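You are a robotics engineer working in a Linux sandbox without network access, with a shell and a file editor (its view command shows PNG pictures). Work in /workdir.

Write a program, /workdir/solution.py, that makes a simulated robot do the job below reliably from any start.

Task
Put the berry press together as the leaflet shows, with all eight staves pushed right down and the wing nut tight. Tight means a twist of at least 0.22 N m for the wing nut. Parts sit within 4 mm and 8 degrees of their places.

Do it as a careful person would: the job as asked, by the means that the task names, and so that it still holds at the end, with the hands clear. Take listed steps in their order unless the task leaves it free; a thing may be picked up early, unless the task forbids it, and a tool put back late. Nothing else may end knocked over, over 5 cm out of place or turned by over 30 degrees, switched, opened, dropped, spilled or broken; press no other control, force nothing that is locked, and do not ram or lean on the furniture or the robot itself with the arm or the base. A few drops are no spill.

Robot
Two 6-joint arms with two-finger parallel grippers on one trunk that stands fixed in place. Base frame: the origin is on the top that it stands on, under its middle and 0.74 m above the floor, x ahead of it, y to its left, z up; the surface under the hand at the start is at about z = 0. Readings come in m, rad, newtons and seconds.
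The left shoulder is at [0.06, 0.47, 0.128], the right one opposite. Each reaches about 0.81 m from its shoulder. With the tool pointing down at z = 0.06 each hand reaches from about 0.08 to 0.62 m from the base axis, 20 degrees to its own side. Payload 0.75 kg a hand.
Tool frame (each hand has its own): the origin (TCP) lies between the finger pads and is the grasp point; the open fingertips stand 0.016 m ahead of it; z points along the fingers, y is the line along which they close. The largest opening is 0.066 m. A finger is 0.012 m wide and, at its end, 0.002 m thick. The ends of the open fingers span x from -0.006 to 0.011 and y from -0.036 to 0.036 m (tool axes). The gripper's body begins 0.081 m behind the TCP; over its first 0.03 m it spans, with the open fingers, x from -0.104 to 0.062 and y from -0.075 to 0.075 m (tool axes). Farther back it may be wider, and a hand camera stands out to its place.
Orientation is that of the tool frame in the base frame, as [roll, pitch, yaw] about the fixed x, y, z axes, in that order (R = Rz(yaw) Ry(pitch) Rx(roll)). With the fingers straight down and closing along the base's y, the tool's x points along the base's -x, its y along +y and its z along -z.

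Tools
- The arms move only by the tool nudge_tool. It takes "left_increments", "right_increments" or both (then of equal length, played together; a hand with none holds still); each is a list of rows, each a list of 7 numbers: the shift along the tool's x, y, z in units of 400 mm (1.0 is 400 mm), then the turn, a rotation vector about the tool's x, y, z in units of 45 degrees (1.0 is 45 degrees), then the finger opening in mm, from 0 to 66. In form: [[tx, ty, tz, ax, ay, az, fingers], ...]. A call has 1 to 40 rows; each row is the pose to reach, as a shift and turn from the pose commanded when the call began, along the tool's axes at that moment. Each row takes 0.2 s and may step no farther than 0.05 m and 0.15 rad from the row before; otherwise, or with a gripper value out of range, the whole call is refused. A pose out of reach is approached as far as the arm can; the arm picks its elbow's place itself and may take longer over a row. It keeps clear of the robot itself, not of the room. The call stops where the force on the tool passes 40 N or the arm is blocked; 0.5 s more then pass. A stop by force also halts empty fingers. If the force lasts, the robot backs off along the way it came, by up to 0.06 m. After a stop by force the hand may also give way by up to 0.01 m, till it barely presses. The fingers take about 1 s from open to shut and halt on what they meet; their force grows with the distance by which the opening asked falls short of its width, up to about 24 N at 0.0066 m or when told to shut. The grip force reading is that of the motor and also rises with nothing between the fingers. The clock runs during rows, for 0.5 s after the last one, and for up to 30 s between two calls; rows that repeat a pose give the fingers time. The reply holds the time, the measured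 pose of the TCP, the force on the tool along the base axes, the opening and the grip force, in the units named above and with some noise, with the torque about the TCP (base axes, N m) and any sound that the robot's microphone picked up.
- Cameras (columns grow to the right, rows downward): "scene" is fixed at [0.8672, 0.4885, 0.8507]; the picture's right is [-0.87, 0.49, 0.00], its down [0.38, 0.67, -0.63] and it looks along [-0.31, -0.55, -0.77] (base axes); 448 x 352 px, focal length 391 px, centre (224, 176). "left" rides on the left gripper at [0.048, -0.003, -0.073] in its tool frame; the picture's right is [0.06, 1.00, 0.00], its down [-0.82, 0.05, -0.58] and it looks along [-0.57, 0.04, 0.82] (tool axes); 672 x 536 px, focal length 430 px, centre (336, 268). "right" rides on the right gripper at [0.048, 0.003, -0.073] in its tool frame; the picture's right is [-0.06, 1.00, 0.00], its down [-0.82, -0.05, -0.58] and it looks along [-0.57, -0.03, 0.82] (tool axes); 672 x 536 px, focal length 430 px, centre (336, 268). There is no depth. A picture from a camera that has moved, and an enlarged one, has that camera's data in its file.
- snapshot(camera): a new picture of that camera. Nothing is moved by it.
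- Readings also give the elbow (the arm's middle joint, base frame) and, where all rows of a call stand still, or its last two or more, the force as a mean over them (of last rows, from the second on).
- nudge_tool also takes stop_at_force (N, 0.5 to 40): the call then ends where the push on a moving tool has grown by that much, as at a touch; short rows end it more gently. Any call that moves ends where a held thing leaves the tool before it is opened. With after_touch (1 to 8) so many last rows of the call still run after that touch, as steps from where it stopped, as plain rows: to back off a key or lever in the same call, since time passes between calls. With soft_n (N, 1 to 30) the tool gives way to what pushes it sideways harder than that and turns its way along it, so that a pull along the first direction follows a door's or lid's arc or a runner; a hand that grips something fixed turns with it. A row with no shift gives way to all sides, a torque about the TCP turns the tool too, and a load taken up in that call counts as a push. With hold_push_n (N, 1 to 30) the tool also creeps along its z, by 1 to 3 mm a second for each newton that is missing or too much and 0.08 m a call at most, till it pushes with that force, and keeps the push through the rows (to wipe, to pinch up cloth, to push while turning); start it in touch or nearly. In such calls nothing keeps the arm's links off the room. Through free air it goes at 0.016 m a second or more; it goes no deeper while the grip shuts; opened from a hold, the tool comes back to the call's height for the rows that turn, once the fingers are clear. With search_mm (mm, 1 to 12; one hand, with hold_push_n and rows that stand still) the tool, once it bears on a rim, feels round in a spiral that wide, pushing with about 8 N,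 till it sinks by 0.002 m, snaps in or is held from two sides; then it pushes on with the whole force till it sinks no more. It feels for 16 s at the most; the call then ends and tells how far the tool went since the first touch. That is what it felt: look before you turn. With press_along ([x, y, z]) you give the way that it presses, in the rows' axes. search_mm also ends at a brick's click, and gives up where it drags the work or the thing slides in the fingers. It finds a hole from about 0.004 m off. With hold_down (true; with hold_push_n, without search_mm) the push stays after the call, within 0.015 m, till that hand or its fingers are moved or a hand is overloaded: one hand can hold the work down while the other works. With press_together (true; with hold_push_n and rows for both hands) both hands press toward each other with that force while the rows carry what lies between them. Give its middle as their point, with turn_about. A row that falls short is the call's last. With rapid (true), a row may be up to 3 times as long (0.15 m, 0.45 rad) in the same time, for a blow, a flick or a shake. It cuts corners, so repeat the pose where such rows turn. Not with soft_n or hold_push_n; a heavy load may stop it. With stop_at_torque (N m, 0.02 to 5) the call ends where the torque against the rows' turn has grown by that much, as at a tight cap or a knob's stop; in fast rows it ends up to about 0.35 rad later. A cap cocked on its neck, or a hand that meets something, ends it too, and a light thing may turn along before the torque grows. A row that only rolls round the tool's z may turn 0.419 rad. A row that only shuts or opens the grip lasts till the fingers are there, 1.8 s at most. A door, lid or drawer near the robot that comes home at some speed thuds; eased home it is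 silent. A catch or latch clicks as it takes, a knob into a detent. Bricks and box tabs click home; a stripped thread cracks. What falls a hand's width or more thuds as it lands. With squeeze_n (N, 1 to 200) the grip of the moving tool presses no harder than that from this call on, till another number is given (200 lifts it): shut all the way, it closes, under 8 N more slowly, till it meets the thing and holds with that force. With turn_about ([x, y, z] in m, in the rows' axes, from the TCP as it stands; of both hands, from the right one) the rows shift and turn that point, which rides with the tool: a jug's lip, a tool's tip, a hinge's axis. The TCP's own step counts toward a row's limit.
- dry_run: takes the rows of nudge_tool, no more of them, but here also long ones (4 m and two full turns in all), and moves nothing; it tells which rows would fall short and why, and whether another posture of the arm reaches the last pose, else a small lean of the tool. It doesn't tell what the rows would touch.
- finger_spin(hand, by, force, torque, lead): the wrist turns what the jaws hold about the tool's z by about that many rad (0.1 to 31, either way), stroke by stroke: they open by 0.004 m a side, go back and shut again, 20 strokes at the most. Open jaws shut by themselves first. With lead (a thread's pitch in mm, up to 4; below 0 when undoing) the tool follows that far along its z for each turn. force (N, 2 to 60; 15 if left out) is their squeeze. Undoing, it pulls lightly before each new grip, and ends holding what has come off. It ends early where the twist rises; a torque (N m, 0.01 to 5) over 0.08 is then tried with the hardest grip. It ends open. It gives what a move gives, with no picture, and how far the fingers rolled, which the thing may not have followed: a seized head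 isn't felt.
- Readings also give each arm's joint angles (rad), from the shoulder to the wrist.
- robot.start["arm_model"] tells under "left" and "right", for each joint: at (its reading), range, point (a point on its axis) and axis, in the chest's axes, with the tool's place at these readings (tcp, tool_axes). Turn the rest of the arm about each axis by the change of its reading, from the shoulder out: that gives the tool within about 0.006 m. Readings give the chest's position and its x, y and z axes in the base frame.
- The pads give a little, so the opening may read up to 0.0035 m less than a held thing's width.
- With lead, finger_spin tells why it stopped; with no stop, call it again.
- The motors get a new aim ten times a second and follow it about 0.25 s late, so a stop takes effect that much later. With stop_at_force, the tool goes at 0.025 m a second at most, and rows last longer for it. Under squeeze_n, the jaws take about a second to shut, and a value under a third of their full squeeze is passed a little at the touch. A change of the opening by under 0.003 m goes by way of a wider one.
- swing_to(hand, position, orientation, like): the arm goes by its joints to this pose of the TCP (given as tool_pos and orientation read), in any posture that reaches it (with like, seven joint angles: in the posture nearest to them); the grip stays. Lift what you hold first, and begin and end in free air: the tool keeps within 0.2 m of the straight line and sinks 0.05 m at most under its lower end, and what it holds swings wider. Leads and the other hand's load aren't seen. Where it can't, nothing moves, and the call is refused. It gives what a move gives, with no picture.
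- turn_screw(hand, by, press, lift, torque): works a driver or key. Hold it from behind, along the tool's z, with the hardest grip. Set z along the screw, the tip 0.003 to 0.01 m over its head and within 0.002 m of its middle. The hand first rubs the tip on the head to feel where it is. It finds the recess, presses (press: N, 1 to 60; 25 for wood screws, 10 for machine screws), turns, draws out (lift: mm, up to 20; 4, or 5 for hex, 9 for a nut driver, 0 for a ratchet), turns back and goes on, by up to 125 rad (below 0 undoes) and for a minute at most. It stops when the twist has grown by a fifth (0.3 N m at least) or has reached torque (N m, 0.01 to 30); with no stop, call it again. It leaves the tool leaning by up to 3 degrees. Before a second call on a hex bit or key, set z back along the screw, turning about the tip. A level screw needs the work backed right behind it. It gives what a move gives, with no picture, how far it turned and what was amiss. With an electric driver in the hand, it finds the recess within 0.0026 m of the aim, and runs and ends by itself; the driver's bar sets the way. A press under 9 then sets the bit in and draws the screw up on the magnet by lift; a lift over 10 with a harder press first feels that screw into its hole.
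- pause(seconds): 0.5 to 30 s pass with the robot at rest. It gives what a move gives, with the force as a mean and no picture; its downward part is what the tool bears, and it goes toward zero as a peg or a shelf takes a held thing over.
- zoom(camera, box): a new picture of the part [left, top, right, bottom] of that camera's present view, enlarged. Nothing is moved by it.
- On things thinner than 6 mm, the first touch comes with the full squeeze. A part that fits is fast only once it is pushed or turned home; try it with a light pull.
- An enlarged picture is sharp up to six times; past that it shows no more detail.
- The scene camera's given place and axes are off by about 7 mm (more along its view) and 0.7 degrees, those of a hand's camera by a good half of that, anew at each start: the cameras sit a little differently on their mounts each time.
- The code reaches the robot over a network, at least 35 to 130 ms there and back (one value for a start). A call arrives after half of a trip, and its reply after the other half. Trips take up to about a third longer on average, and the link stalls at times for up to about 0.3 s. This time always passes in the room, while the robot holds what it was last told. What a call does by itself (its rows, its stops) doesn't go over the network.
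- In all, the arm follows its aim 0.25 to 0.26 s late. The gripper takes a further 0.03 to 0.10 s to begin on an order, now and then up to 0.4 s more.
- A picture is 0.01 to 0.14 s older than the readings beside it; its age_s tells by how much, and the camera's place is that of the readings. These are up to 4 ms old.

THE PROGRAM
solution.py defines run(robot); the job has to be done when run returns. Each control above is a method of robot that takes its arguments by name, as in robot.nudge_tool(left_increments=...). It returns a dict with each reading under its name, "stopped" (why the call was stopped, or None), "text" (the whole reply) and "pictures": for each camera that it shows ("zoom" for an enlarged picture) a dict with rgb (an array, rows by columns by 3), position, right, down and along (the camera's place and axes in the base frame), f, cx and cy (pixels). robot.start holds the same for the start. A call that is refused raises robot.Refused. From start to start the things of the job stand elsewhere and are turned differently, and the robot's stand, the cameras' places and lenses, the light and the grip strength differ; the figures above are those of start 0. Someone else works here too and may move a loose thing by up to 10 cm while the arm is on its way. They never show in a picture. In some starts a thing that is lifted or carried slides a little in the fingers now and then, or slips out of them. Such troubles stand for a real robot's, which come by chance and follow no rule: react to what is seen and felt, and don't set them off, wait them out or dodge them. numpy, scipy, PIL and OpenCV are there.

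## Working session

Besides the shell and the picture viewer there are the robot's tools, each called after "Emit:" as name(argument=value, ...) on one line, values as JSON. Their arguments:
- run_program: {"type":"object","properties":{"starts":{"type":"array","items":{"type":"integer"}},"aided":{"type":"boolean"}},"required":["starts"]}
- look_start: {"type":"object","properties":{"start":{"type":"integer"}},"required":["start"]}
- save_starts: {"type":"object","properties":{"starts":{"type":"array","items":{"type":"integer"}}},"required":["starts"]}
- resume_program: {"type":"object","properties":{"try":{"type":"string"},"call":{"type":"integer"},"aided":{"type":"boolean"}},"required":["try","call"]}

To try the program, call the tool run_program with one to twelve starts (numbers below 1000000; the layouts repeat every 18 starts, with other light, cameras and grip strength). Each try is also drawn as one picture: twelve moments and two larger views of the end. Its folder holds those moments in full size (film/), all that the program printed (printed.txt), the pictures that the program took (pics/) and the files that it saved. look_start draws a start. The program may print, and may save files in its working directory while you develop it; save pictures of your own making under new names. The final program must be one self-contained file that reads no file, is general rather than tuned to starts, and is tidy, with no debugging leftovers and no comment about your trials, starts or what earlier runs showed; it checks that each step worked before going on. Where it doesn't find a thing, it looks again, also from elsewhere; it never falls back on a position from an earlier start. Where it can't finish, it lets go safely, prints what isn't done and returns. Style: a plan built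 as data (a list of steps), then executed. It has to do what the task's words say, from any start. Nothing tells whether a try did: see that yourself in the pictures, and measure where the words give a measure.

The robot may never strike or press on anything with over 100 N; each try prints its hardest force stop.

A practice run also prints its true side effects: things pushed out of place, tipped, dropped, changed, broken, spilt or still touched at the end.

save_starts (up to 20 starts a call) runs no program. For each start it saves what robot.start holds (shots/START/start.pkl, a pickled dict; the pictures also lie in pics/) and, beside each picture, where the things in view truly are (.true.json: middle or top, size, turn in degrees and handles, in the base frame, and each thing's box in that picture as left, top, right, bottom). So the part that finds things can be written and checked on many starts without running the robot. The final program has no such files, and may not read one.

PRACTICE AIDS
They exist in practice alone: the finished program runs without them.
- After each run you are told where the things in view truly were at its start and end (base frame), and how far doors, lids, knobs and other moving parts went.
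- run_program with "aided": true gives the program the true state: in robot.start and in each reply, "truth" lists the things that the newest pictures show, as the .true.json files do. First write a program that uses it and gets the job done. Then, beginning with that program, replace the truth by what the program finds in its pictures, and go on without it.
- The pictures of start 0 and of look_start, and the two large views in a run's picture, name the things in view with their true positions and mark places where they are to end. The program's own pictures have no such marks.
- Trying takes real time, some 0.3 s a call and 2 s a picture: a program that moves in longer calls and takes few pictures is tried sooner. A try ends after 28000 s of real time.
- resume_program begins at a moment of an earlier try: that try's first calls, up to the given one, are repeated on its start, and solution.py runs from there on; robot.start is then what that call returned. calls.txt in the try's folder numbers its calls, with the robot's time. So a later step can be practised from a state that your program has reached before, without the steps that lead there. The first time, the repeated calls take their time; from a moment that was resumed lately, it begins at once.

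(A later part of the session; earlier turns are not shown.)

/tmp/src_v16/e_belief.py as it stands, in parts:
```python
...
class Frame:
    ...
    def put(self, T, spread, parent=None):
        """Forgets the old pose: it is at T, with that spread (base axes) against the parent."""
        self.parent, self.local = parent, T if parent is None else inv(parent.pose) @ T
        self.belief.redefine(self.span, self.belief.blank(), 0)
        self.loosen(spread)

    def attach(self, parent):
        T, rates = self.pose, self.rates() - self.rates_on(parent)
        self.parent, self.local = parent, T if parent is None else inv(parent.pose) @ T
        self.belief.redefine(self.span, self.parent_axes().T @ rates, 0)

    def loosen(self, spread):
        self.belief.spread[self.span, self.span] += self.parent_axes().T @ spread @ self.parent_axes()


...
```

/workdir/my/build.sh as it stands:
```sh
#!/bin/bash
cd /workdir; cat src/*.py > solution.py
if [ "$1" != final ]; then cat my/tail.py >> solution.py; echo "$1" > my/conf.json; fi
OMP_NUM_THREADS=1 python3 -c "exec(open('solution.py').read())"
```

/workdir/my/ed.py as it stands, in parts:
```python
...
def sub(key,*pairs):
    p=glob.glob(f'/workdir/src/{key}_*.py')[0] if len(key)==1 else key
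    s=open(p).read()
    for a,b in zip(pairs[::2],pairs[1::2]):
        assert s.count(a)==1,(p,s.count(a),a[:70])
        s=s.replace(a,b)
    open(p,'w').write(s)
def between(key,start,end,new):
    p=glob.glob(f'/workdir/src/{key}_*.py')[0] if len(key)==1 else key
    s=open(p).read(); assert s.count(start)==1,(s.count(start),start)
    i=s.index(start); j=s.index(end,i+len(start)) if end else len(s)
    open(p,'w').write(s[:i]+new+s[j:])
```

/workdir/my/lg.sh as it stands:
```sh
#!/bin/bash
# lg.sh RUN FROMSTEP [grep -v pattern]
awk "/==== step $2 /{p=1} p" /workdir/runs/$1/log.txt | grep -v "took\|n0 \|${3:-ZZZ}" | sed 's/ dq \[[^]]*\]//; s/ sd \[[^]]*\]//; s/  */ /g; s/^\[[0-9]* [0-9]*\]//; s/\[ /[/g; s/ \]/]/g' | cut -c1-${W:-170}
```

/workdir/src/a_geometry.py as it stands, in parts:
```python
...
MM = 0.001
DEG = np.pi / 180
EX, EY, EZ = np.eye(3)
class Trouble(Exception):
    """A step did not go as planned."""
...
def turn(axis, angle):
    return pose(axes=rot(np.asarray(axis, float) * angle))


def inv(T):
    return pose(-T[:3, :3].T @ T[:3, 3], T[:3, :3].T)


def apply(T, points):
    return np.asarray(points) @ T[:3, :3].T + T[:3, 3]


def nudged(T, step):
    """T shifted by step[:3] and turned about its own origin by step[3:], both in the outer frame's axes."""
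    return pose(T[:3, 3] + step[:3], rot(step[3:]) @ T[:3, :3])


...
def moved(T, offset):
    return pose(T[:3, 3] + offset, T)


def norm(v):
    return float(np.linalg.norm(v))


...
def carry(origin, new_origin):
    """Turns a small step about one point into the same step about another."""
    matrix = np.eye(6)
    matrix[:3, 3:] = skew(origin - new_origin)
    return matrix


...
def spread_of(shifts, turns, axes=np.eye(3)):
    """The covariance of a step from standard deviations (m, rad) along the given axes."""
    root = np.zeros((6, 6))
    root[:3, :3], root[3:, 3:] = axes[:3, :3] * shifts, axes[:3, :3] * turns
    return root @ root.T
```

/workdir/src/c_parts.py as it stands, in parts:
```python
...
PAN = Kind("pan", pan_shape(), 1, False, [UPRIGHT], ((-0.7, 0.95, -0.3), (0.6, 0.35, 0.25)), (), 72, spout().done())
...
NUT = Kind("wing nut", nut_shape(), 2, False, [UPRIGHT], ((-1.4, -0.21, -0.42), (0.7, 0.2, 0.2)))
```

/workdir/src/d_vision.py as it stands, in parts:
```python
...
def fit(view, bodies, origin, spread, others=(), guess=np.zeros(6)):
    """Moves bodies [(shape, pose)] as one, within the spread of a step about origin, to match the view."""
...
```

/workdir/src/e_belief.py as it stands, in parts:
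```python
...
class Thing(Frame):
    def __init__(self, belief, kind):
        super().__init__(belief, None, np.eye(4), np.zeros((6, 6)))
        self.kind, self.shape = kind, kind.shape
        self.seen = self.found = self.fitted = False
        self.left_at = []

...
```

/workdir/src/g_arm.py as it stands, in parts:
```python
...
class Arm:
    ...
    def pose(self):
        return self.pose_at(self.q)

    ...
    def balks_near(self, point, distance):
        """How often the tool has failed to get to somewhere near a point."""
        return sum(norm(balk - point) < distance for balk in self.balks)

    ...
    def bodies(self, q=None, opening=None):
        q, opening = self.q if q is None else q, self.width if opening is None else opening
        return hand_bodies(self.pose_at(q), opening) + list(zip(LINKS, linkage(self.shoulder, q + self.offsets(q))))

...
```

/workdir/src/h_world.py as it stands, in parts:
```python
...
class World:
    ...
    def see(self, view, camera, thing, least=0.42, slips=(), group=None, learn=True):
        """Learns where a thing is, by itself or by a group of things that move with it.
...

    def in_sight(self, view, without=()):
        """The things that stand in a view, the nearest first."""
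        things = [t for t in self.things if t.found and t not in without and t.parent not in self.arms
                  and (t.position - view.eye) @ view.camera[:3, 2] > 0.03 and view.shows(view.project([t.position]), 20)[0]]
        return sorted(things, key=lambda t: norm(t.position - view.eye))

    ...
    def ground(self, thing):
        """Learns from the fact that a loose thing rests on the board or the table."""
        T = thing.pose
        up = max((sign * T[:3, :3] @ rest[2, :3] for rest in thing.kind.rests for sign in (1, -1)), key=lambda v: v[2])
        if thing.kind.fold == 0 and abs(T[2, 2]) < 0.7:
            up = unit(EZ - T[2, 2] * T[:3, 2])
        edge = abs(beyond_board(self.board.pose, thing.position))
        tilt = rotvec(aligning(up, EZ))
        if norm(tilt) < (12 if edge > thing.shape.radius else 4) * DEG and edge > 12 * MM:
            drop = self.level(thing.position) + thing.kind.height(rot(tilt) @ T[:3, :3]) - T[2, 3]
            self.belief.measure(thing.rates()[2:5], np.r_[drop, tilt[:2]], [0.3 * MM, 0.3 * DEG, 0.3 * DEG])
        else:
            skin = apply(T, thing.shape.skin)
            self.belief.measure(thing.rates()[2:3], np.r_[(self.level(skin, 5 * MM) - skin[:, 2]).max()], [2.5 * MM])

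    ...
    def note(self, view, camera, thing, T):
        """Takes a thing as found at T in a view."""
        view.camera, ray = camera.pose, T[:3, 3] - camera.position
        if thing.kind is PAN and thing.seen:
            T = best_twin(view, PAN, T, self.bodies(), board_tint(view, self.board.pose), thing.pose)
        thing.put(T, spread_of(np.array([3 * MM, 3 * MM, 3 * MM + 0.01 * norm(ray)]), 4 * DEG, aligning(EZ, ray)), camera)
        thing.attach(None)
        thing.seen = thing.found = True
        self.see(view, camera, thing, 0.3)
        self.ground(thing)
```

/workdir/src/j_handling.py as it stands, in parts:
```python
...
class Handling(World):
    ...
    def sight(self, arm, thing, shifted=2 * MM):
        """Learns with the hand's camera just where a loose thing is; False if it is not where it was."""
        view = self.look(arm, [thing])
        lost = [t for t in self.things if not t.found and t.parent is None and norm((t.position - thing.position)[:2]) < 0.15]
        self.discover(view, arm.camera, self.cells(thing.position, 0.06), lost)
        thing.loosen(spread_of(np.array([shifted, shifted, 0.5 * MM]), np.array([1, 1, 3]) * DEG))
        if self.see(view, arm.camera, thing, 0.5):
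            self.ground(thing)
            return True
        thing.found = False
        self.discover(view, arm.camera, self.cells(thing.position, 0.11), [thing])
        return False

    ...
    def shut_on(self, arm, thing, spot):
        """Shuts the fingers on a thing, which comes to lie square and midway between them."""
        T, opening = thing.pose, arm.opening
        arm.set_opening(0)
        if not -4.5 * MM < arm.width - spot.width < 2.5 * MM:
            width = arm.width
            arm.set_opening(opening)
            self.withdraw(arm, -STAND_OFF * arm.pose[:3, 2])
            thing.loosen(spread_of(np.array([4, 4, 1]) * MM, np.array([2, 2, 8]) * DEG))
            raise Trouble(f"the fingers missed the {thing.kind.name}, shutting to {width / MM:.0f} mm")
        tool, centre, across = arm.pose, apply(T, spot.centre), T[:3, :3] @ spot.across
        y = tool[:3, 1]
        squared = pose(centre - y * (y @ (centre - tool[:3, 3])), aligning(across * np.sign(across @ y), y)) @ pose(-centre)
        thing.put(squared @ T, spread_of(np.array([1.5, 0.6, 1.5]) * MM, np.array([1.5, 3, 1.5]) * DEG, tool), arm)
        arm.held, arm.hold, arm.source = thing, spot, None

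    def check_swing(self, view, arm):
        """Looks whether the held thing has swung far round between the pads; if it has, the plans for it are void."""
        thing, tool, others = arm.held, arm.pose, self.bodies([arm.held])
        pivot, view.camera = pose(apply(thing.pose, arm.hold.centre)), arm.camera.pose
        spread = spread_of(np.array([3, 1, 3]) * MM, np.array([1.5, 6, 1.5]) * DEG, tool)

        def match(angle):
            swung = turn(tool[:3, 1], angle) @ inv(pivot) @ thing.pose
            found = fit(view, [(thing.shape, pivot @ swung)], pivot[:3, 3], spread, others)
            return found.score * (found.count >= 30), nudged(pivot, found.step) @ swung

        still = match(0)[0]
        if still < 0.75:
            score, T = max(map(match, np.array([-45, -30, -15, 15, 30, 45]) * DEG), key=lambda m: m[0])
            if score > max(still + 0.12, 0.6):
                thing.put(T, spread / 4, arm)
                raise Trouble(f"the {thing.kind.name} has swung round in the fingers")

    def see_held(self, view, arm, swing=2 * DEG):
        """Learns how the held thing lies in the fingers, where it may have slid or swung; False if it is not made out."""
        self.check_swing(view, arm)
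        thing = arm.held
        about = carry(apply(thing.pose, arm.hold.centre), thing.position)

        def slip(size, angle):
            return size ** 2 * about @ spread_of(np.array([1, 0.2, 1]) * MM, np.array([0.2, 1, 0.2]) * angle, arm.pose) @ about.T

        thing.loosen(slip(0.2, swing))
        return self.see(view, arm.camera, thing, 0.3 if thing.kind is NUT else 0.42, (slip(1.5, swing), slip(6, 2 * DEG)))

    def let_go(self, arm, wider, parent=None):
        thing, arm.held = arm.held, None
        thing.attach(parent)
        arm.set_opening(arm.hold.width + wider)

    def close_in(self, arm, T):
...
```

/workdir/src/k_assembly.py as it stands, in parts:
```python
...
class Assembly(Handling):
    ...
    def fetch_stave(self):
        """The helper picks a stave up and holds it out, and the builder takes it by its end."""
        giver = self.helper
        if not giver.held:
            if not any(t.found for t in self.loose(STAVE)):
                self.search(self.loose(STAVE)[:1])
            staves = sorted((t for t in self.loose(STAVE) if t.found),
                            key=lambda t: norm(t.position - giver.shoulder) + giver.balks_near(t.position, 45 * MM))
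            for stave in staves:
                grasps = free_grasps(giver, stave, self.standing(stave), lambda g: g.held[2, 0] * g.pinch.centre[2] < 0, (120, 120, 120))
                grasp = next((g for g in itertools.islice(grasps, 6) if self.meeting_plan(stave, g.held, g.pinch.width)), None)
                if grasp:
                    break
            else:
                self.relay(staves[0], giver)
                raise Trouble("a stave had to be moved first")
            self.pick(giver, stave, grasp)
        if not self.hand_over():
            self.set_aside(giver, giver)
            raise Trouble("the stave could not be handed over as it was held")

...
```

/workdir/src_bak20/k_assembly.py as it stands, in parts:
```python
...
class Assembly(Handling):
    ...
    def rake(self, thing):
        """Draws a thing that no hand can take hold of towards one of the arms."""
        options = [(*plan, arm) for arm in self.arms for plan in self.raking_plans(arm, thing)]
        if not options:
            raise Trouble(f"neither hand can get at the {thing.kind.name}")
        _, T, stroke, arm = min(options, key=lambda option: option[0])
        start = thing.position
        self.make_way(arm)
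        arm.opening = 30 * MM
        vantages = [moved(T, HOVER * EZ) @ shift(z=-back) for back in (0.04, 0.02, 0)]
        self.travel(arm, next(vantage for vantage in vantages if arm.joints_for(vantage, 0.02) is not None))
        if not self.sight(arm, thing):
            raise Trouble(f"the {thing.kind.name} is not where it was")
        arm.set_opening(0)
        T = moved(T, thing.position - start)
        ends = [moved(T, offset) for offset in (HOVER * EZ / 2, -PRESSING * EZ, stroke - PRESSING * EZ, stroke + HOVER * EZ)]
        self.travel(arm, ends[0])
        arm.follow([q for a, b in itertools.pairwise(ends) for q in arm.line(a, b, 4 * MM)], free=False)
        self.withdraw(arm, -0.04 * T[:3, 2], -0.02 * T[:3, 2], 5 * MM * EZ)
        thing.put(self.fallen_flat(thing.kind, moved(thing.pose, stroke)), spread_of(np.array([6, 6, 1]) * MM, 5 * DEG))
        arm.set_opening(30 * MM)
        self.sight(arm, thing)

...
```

```bash
cd /workdir; cp -r src src_bak26; cd my; python3 - <<'E'
from ed import *
between('j','    def check_swing(','    def let_go(','''    def see_held(self, view, arm, swing=2 * DEG):
        """Learns how the held thing lies in the fingers, where it may have slid or swung; False if it is not made out."""
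        thing, tool = arm.held, arm.pose
        pivot = pose(apply(thing.pose, arm.hold.centre))
        about = carry(pivot[:3, 3], thing.position)

        def slip(size, angle):
            return size ** 2 * about @ spread_of(np.array([1, 0.2, 1]) * MM, np.array([0.2, 1, 0.2]) * angle, tool) @ about.T

        thing.loosen(slip(0.2, swing))
        is_seen = self.see(view, arm.camera, thing, 0.3 if thing.kind is NUT else 0.42, (slip(1.5, swing), slip(6, 2 * DEG)))
        swung = [pivot @ turn(tool[:3, 1], angle * DEG) @ inv(pivot) @ thing.pose for angle in (-45, -30, -15, 15, 30, 45)]
        if self.rematch(view, arm.camera, thing, swung, spread_of(np.array([4, 1, 4]) * MM, np.array([1.5, 6, 1.5]) * DEG, tool)):
            raise Trouble(f"the {thing.kind.name} has swung round in the fingers")
        return is_seen

''')
sub('j','''        if self.see(view, arm.camera, thing, 0.5):
            self.ground(thing)
            return True
        thing.found = False
''','''        is_seen, ray = self.see(view, arm.camera, thing, 0.5), self.scene.position - thing.position
        raised = [moved(thing.pose, rise * MM) for rise in (6 * ray / ray[2], 12 * ray / ray[2], 8 * EZ) if thing.kind is not PAN]
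        if raised and self.rematch(view, arm.camera, thing, raised, spread_of(4 * MM, np.array([8, 8, 3]) * DEG)):
            is_seen = thing.propped = True
        if is_seen:
            self.ground(thing)
            return True
        thing.found = False
''','''            thing.loosen(spread_of(np.array([4, 4, 1]) * MM, np.array([2, 2, 8]) * DEG))
''','''            thing.loosen(spread_of(np.array([4, 4, 1]) * MM, np.array([2, 2, 8]) * DEG))
            thing.found = thing.parent is not None
''','''        arm.held, arm.hold, arm.source = thing, spot, None
''','''        arm.held, arm.hold, arm.source, thing.propped = thing, spot, None, False
''','''        if not self.sight(arm, thing):
            raise Trouble(f"the {thing.kind.name} is not where it was")
''','''        if not self.sight(arm, thing):
            arm.balks.append(planned[:3, 3])
            raise Trouble(f"the {thing.kind.name} is not where it was")
''')
sub('e','self.seen = self.found = self.fitted = False','self.seen = self.found = self.fitted = self.propped = False')
sub('h','''    def in_sight(self''','''    def rematch(self, view, camera, thing, guesses, spread):
        """Tries quite other poses for a thing that matches poorly, and takes one that is clearly better; False if none is."""
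        others, parent = self.bodies([thing]), thing.parent
        least = max(0.6, self.match(view, camera, thing, [thing.body], others).score + 0.12)
        fits = [(fit(view, [(thing.shape, T)], T[:3, 3], spread, others), T) for T in guesses if least < 0.85]
        better = [(found.score, nudged(T, found.step)) for found, T in fits if found.score > least and found.count >= 30]
        if better:
            thing.put(max(better, key=lambda pair: pair[0])[1], spread / 2, camera)
            thing.attach(parent)
            self.see(view, camera, thing)
        return bool(better)

    def in_sight(self''','''        """Learns from the fact that a loose thing rests on the board or the table."""
''','''        """Learns from the fact that a loose thing rests on the board or the table, unless it is propped on another."""
        if thing.propped:
            return
''','''        thing.seen = thing.found = True
''','''        thing.seen, thing.found, thing.propped = True, True, False
''')
sub('k','key=lambda t: norm(t.position - giver.shoulder) + giver.balks_near(t.position, 45 * MM))',
 'key=lambda t: norm(t.position - self.site) + giver.balks_near(t.position, 45 * MM) - t.propped)',
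 '"""The helper picks a stave up and holds it out, and the builder takes it by its end."""',
 '"""The helper picks up the stave nearest to the press and holds it out, and the builder takes it by its end."""')
E
sed -i 's/^Handling.check_swing=.*/World.rematch=lambda *a:False/' mock.py; grep -n "self.site = \|self.site," ../src/k_assembly.py | head; grep -c 'OK$' mc2.txt; grep -v 'OK$' mc2.txt; grep -n "^STAVE\|^BLOCK\|^TUBE\|^CAGE\|^PLATE\|^NUT\|^COLLAR" -A1 ../src/c_parts.py; sed -n 1,58p ../src/i_grasps.py
```

```text
42:        self.site = self.meeting = None
97:        for _, self.site, blockers in sorted(options, key=lambda option: option[0])[:80:3]:
102:                choices.append((len(blockers) - len(movable), self.site, movable))
107:        _, self.site, movable = min(choices, key=lambda choice: choice[0])
127:        to_site = np.linalg.norm(spots - self.site, axis=1)
48
210:CAGE = Kind("cage", cage_shape(), 2, False, [UPRIGHT, Y_UP], ((-0.2, -0.2, -0.35), (0.8, 0.2, 0.25)), (9 * DEG,),
211-            4, handles().done())
212:STAVE = Kind("stave", stave_shape(), 2, True, [X_UP, Y_UP], ((-0.25, 0.02, -0.14), (0.7, 0.13, 0.16)), (20 * DEG,))
213:TUBE = Kind("drain tube", ring_shape(13 * MM, 50 * MM, 8.2 * MM), 0, True, [UPRIGHT, X_UP],
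214-            ((-0.1, -0.19, -0.4), (0.7, 0.13, 0.14)), (18 * DEG,))
215:PLATE = Kind("pressing plate", plate_shape(), 0, False, [UPRIGHT], ((-0.1, 0.04, 0.02), (0.6, 0.14, 0.18)), (14 * DEG,))
216:BLOCK = Kind("pressing block", block_shape(), 2, True, [UPRIGHT, Y_UP], ((-0.4, 0.22, -0.07), (0.7, 0.15, 0.17)),
217-             (15 * DEG, 29 * DEG))
218:COLLAR = Kind("thrust collar", ring_shape(17 * MM, 10 * MM, 7.8 * MM), 0, True, [UPRIGHT],
219-              ((-0.3, 0.0, 0.48), (0.8, 0.2, 0.25)), (30 * DEG, 50 * DEG))
220:NUT = Kind("wing nut", nut_shape(), 2, False, [UPRIGHT], ((-1.4, -0.21, -0.42), (0.7, 0.2, 0.2)))


# ---------------------------------------------------------------- ways to take hold of things

STAND_OFF = 55 * MM
STEEPEST = 61 * DEG
TIP_HEIGHT = 1.8 * MM


@dataclass
class Pinch:
    centre: np.ndarray        # where the pads meet the thing, in its frame
    across: np.ndarray        # the line along which they close
    width: float
    depth: float              # how far the fingertips go past the centre
    give: float               # how much higher they may stay, to keep off the table
    skews: tuple = (0,)       # turns against its faces that the squeeze will put right
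    cost: float = 0.0
    pad: float = PAD_MIDDLE

    def directions(self):
        """The ways in which the fingers may point."""
        first = EY if abs(self.across[2]) > 0.5 else EZ
        return np.outer(np.cos(PITCHES), first) + np.outer(np.sin(PITCHES), cross(self.across, first))


def pinch(centre, across, width, depth, give, **more):
    return Pinch(np.array(centre, float) * MM, np.asarray(across, float), width * MM, depth * MM, give * MM, **more)


RADII = np.c_[circle(1), np.zeros(24)]
PITCHES = (np.array([0, 7.5, 15, 22.5, 30, 34, 38, 45, 52, 56, 60, 67.5, 75, 82.5]) + np.c_[0:360:90].astype(float)).ravel() * DEG
SKEWS = tuple(np.array([0, 14, -14, 28, -28]) * DEG)
PINCHES = {
    CAGE: [spot for u in RADII[::3] if abs(u[0]) < 0.9
           for spot in (pinch(50.5 * u + 25 * EZ, u, 18.3, 3.5, 0), pinch(56 * u + 24.25 * EZ, EZ, 11.5, 4, 0))],
    STAVE: [pinch(z * EZ, across, width, 4, 4, skews=SKEWS[:3]) for z in (-20, 20) for across, width in ((EY, 28), (EX, 11))],
    TUBE: [pinch(z * EZ, u, 26, 6, 3, cost=abs(z) / 20) for z in (-21, -14, 14, 21) for u in RADII[:12]],
    PLATE: [pinch(10 * EZ, u, 32, 7, 2) for u in RADII[:12]],
    BLOCK: [pinch(x * EX, EY, 30, 5, 6, skews=SKEWS, cost=abs(x) / 30) for x in (0, -16, 16, -27, 27)]
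    + [pinch((x, y, 0), EZ, 16, 4, 0, skews=SKEWS, cost=0.3) for x in (-16, 16) for y in (-7, 7)],
    COLLAR: [pinch((0, 0, 0), u, 34, 5, 5) for u in RADII[:12]] + [pinch(12 * u, EZ, 10, 4, 0, cost=1) for u in RADII[::2]],
    NUT: [pinch((0, 0, 1), u, 26, 7, 3, cost=abs(u[0]), pad=2 * MM) for u in RADII[4:9]],
}
STAVE_ENDS = {end: pinch(end * 33 * EZ, EX, 11, 7, 0) for end in (-1, 1)}
NUT_WINGS = [pinch((x, 0, 9), EY, 6.5, 5, 0) for x in (-21, 21)]
NUT_BODY = pinch((0, 0, 3.5), EY, 26, 4.5, 0, pad=2 * MM)
SPINDLE = pinch(104 * EZ, EY, 11.8, 10, 0)
TOPPLES = {CAGE: 45 * DEG, BLOCK: 45 * DEG, COLLAR: 45 * DEG, STAVE: 45 * DEG, PLATE: 25 * DEG, TUBE: 8 * DEG, NUT: 10 * DEG}


@dataclass
class Grasp:
    pinch: Pinch
    tool: np.ndarray          # the tool's pose in the thing's frame as the fingers shut
    held: np.ndarray          # the same once they have squared it
    opening: float
    cost: float = 0.0
```

```bash
cd /workdir; grep "==== step" runs/026_start53/log.txt; grep -n "^ *1[0-9][0-9]\b" runs/026_start53/calls.txt | head -5 | cut -c1-150; cat > my/x3.py <<'E'
for t in job.things: t.__dict__.setdefault('propped', False)
E
my/build.sh '{"resume":"/workdir/runs/026_start53/ck4.pkl","exec":"/workdir/my/x3.py","until":11}'
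```

```text
[0 0] ==== step 0 find the parts
[21 78] ==== step 1 bring the pan within reach
[55 176] ==== step 2 fit the cage
[70 211] ==== step 3 fit stave 1
[115 302] ==== step 4 fit stave 2
100:100 271.1 s snapshot
101:101 273.9 s nudge_tool
102:102 275.0 s nudge_tool
103:103 276.0 s nudge_tool
104:104 277.8 s nudge_tool
```

Emit:
resume_program(try="026_start53", call=115)

```text
start 53: the program ran to its end; ended at 848 s after 231 calls; force stops 0; side effects: none; picture: runs/027_start53/film.png
truly, at the start (base frame, m): press pan middle [0.636, 0.026, 0.1], turned -2.0 degrees; stave cage middle [0.475, -0.143, 0.044], turned -93.0 degrees; oak stave middle [0.525, 0.155, 0.02], turned -177.0 degrees; oak stave middle [0.525, 0.217, 0.02], turned -177.0 degrees; oak stave middle [0.525, 0.279, 0.02], turned -177.0 degrees; oak stave middle [0.525, 0.341, 0.02], turned -177.0 degrees; oak stave middle [0.405, 0.155, 0.02], turned -177.0 degrees; oak stave middle [0.405, 0.217, 0.02], turned -177.0 degrees; oak stave middle [0.405, 0.279, 0.02], turned -177.0 degrees; oak stave middle [0.405, 0.341, 0.02], turned -177.0 degrees; drain tube middle [0.443, -0.432, 0.025], turned 142.0 degrees; pressing plate middle [0.593, -0.346, 0.031], turned 66.0 degrees; pressing block middle [0.334, -0.288, 0.008], turned 87.0 degrees; pressing block middle [0.644, -0.119, 0.022], turned 59.0 degrees; thrust collar middle [0.459, -0.002, 0.019], turned 63.0 degrees; wing nut middle [0.62, 0.245, 0.028], turned 90.0 degrees
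truly, at the end (base frame, m): press pan middle [0.421, -0.213, 0.1], turned -3.0 degrees; stave cage middle [0.422, -0.201, 0.074], turned 176.0 degrees; oak stave middle [0.425, -0.151, 0.084], turned -94.0 degrees; oak stave middle [0.371, -0.198, 0.084], turned 177.0 degrees; oak stave middle [0.418, -0.251, 0.084], turned -94.0 degrees; oak stave middle [0.46, -0.168, 0.084], turned -139.0 degrees; oak stave middle [0.388, -0.163, 0.084], turned 131.0 degrees; oak stave middle [0.455, -0.239, 0.084], turned -49.0 degrees; oak stave middle [0.404, 0.463, 0.006], turned 175.0 degrees; drain tube middle [0.443, -0.432, 0.025], turned 142.0 degrees; pressing plate middle [0.593, -0.346, 0.031], turned 66.0 degrees; pressing block middle [0.385, -0.521, 0.008], turned 46.0 degrees; pressing block middle [0.644, -0.119, 0.022], turned 59.0 degrees; thrust collar middle [0.459, -0.002, 0.019], turned 63.0 degrees; wing nut middle [0.62, 0.245, 0.028], turned 90.0 degrees; berry press board middle [0.52, 0.0, 0.007], turned 90.0 degrees
fit stave 8: a stave had to be moved first
calls 346 sim 848 s real 894 s cpu 143 s
```

```bash
cd /workdir; grep "==== step\|PRINT\|SEAT\|pick\|put_down\|relay\|search\|inspect\|shut_on" runs/027_start53/log.txt | cut -c1-100 | head -70; W=110 my/lg.sh 027_start53 10 'r>\|  r \|s>[tpbcn]' | head -40
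```

```text
[115 0] ==== step 4 fit stave 2
[115 0] pick left stave 
[119 315] shut_on left stave 
[126 333] shut_on right stave 
[140 361] SEAT stave beside 0.4 above -1.0 tilt 2.1 turned 2.1
[140 361] ==== step 5 fit stave 3
[140 361] pick left stave 
[144 380] shut_on left stave 
[152 402] shut_on right stave 
[167 430] SEAT stave beside 0.5 above -0.4 tilt 1.2 turned 1.2
[167 430] ==== step 6 fit stave 4
[167 430] pick left stave 
[170 443] shut_on left stave 
[177 459] shut_on right stave 
[191 490] SEAT stave beside 1.0 above 0.2 tilt 0.8 turned 0.8
[191 490] ==== step 7 fit stave 5
[191 490] pick left stave 
[195 502] shut_on left stave 
[202 520] shut_on right stave 
[216 550] SEAT stave beside 1.1 above -0.1 tilt 1.8 turned 1.8
[216 550] ==== step 8 fit stave 6
[216 550] pick left stave 
[219 562] shut_on left stave 
[227 581] shut_on right stave 
[253 640] SEAT stave beside 0.7 above -0.4 tilt 1.4 turned 1.5
[253 640] ==== step 9 fit stave 7
[253 640] pick left stave 
[257 654] shut_on left stave 
[264 672] shut_on right stave 
[280 707] SEAT stave beside 1.1 above 0.1 tilt 0.8 turned 0.8
[280 707] ==== step 10 fit stave 8
[280 707] search 
[296 725] relay stave left
[296 725] pick right stave 
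[299 750] shut_on right stave 
[301 753] put_down right 
[307 765] PRINT fit stave 8: a stave had to be moved first
[319 776] pick left stave 
[324 792] shut_on left stave 
[332 818] shut_on right stave 
[346 848] SEAT stave beside 1.2 above 0.3 tilt 0.9 turned 1.0
[346 848] PRINT calls 346 sim 848 s real 894 s cpu 143 s
 ==== step 10 fit stave 8
 is_seated stave
 fetch_stave
 search 
 l 20 rows at [311. 500. 280.] err [0.7 -0.3 1.6] 0.5° w46.0
 see#170 s>stave 0.80 n238 [2.5 -1.9 5.5] [0.1 -0.5 -0.2]
 relay stave left
 pick right stave 
 shut_on right stave 
 put_down right 
 let_go right 
 PRINT fit stave 8: a stave had to be moved first
 recover
 see#183 s>stave 0.75 n205 [1.2 1.1 0.8] [0.3 0.3 0.2]
 is_seated stave
 fetch_stave
 pick left stave 
 l 36 rows at [365. -41. 81.] err [-0.6 1.3 -3.8] 0.7° w49.9
 see#190 l>stave 0.73 n121 [1.7 1.7 -0.5] [-0. 0.2 0.3]
 see#191 l>stave 0.73 n121 [0. 0. -0.2] [-0. 0.2 0.]
 l 9 rows at [380. -49. 36.] err [0.4 -1.1 3.6] 0.7° w49.9
 l 5 rows at [381. -50. 35.] err [1.2 -1.4 3.3] 0.6° w50.1
 shut_on left stave 
 l 5 rows at [380. -47. 68.] err [0.5 1.3 -8.7] 1.2° w27.0
 hand_over
 l 51 rows at [392. 143. 111.] err [1.9 0.5 -4.1] 0.8° w27.0
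 see#192 l>stave 0.91 n137 [0.6 1.1 3.1] [-0.5 0.1 -0.2]
 see#193 l>stave 0.91 n136 [0.7 1.1 3.1] [-0.5 0.1 -0.2]
 see#194 l>stave 0.91 n136 [0.1 0.2 0.2] [0. 0. -0.]
 shut_on right stave 
 l 6 rows at [414. 193. 137.] err [0.5 0.4 -3.] 0.5° w45.9
 line_up stave 
 PUSH stave 0 True rise -0.4
 let_go right cage
 is_seated stave
 SEAT stave beside 1.2 above 0.3 tilt 0.9 turned 1.0
 ==== end
 left offsets [0.67 0. 0.36 -1.76 -1.77 1.43] [-0.19 1.95 1.75] [-0.22 -0.07] mount [0.54 2.88 -0.47] trim [0.
 right offsets [-0.59 -0.04 -0.04 1.93 0.41 -1.06] [2.37 -2.51 1.63] [-0.01 -0.02] mount [2.55 1.05 -0.88] tri
 PRINT calls 346 sim 848 s real 894 s cpu 143 s
```

View /workdir/runs/027_start53/film.png

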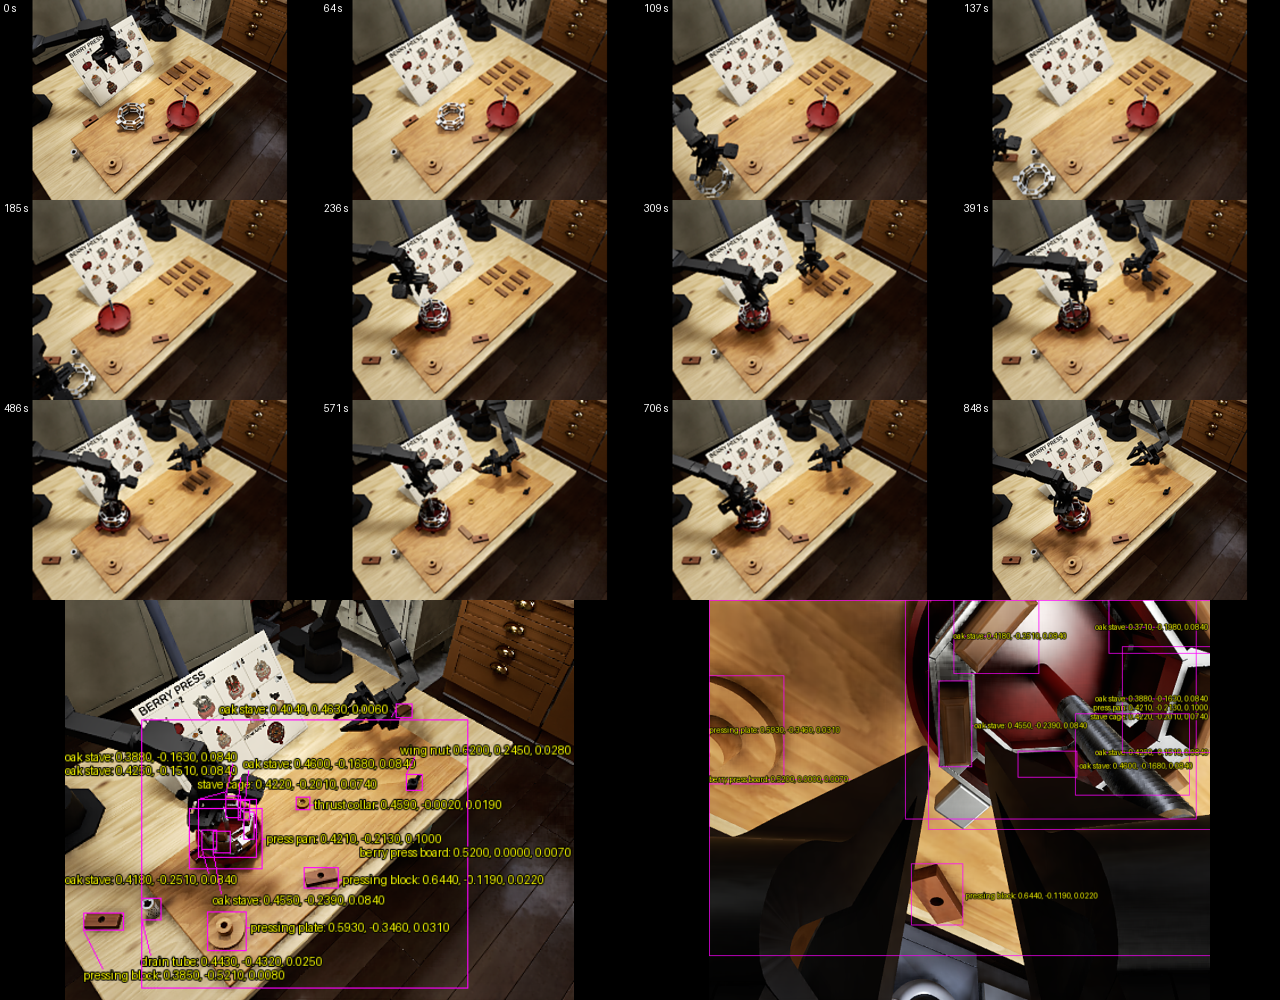

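```bash
cd /workdir; pgrep -fa mc.py; tail -5 my/mc2.txt; cat my/build.sh; wc -l src/*.py; ls
```

```text
13 5 128s R:cage(t8 s0) ->0.31,-0.25 R:block(t0 s0) ->0.40,-0.43 R:cage(t0 s0) R:tube(t30 s30) <MOVE tube [ 0.63 -0.14] up1> [the drain tube is not where it was] R:tube(t30 s30) ->0.43,-0.04 R:tube(t0 s0) R:plate(t7 s8) R:block(t0 s0) R:block(t15 s15) L:collar(t38 s38) ->0.23,-0.19 [the left arm finds no free way] ->0.46,0.03 R:collar(t22 s22) L:nut(t56 s56) <DROP nut [0.68 0.3 ] up1> [slip] L:nut(t56 s56) ->0.30,-0.18 [the left arm finds no free way] ->0.47,0.00 R:nut(t15 s15) ->0.28,-0.19 R:nut(t0 s0) OK
14 5 100s R:cage(t0 s0) ->0.52,-0.46 R:block(t0 s0) ->0.58,-0.32 R:cage(t0 s0) L:tube(t44 s52) ->0.39,-0.10 R:tube(t0 s0) R:plate(t2 s15) <MOVE plate [ 0.36 -0.47] up1> [the pressing plate is not where it was] R:plate(t0 s0) R:block(t0 s0) R:block(t30 s30) <DROP block [ 0.58 -0.24] up0> [slip] R:block(t0 s90) ->0.38,-0.43 R:block(t0 s0) L:collar(t52 s52) ->0.39,-0.09 R:collar(t0 s0) L:nut(t23 s23) ->0.42,-0.06 R:nut(t0 s0) OK
15 5 92s R:cage(t0 s0) ->0.45,-0.38 R:cage(t0 s0) <MOVE stave [0.4  0.21] up0> [the stave is not where it was] R:tube(t7 s8) ->0.51,-0.43 R:tube(t0 s0) R:plate(t0 s0) <DROP plate [ 0.64 -0.44] up1> [slip] R:plate(t0 s0) R:block(t0 s0) R:block(t31 s30) L:collar(t38 s38) ->0.40,-0.07 R:collar(t0 s0) L:nut(t22 s22) ->0.40,-0.05 R:nut(t0 s0) OK
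16 5 97s R:cage(t9 s0) R:tube(t8 s83) ->0.49,-0.53 R:tube(t38 s52) ->0.46,-0.56 R:tube(t0 s0) R:plate(t0 s15) R:block(t0 s0) R:block(t8 s7) L:collar(t21 s23) <MOVE collar [0.54 0.45] up1> [the thrust collar is not where it was] L:collar(t23 s23) <DROP collar [0.58 0.44] up1> [slip] L:collar(t23 s23) ->0.42,-0.06 R:collar(t0 s0) L:nut(t30 s30) ->0.43,-0.08 R:nut(t0 s0) OK
17 5 115s R:cage(t0 s0) <DROP cage [ 0.44 -0.19] up0> [slip] R:cage(t0 s90) ->0.59,-0.49 R:block(t0 s0) ->0.40,-0.36 <MOVE pan [ 0.57 -0.01] up1> [the pan is not where it was] R:collar(t15 s15) ->0.40,-0.06 R:cage(t0 s0) R:tube(t0 s0) R:plate(t0 s0) R:block(t0 s0) R:block(t30 s30) R:collar(t0 s0) L:nut(t15 s15) ->0.39,-0.03 R:nut(t0 s0) OK
#!/bin/bash
cd /workdir; cat src/*.py > solution.py
if [ "$1" != final ]; then cat my/tail.py >> solution.py; echo "$1" > my/conf.json; fi
OMP_NUM_THREADS=1 python3 -c "exec(open('solution.py').read())"
   124 src/a_geometry.py
   119 src/b_shapes.py
   220 src/c_parts.py
   237 src/d_vision.py
    95 src/e_belief.py
   208 src/f_finding.py
   282 src/g_arm.py
   254 src/h_world.py
   206 src/i_grasps.py
   249 src/j_handling.py
   775 src/k_assembly.py
    50 src/l_plan.py
  2819 total
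my
pics
runs
shots
solution.py
src
src_bak20
src_bak24
src_bak25
src_bak26
start0
```

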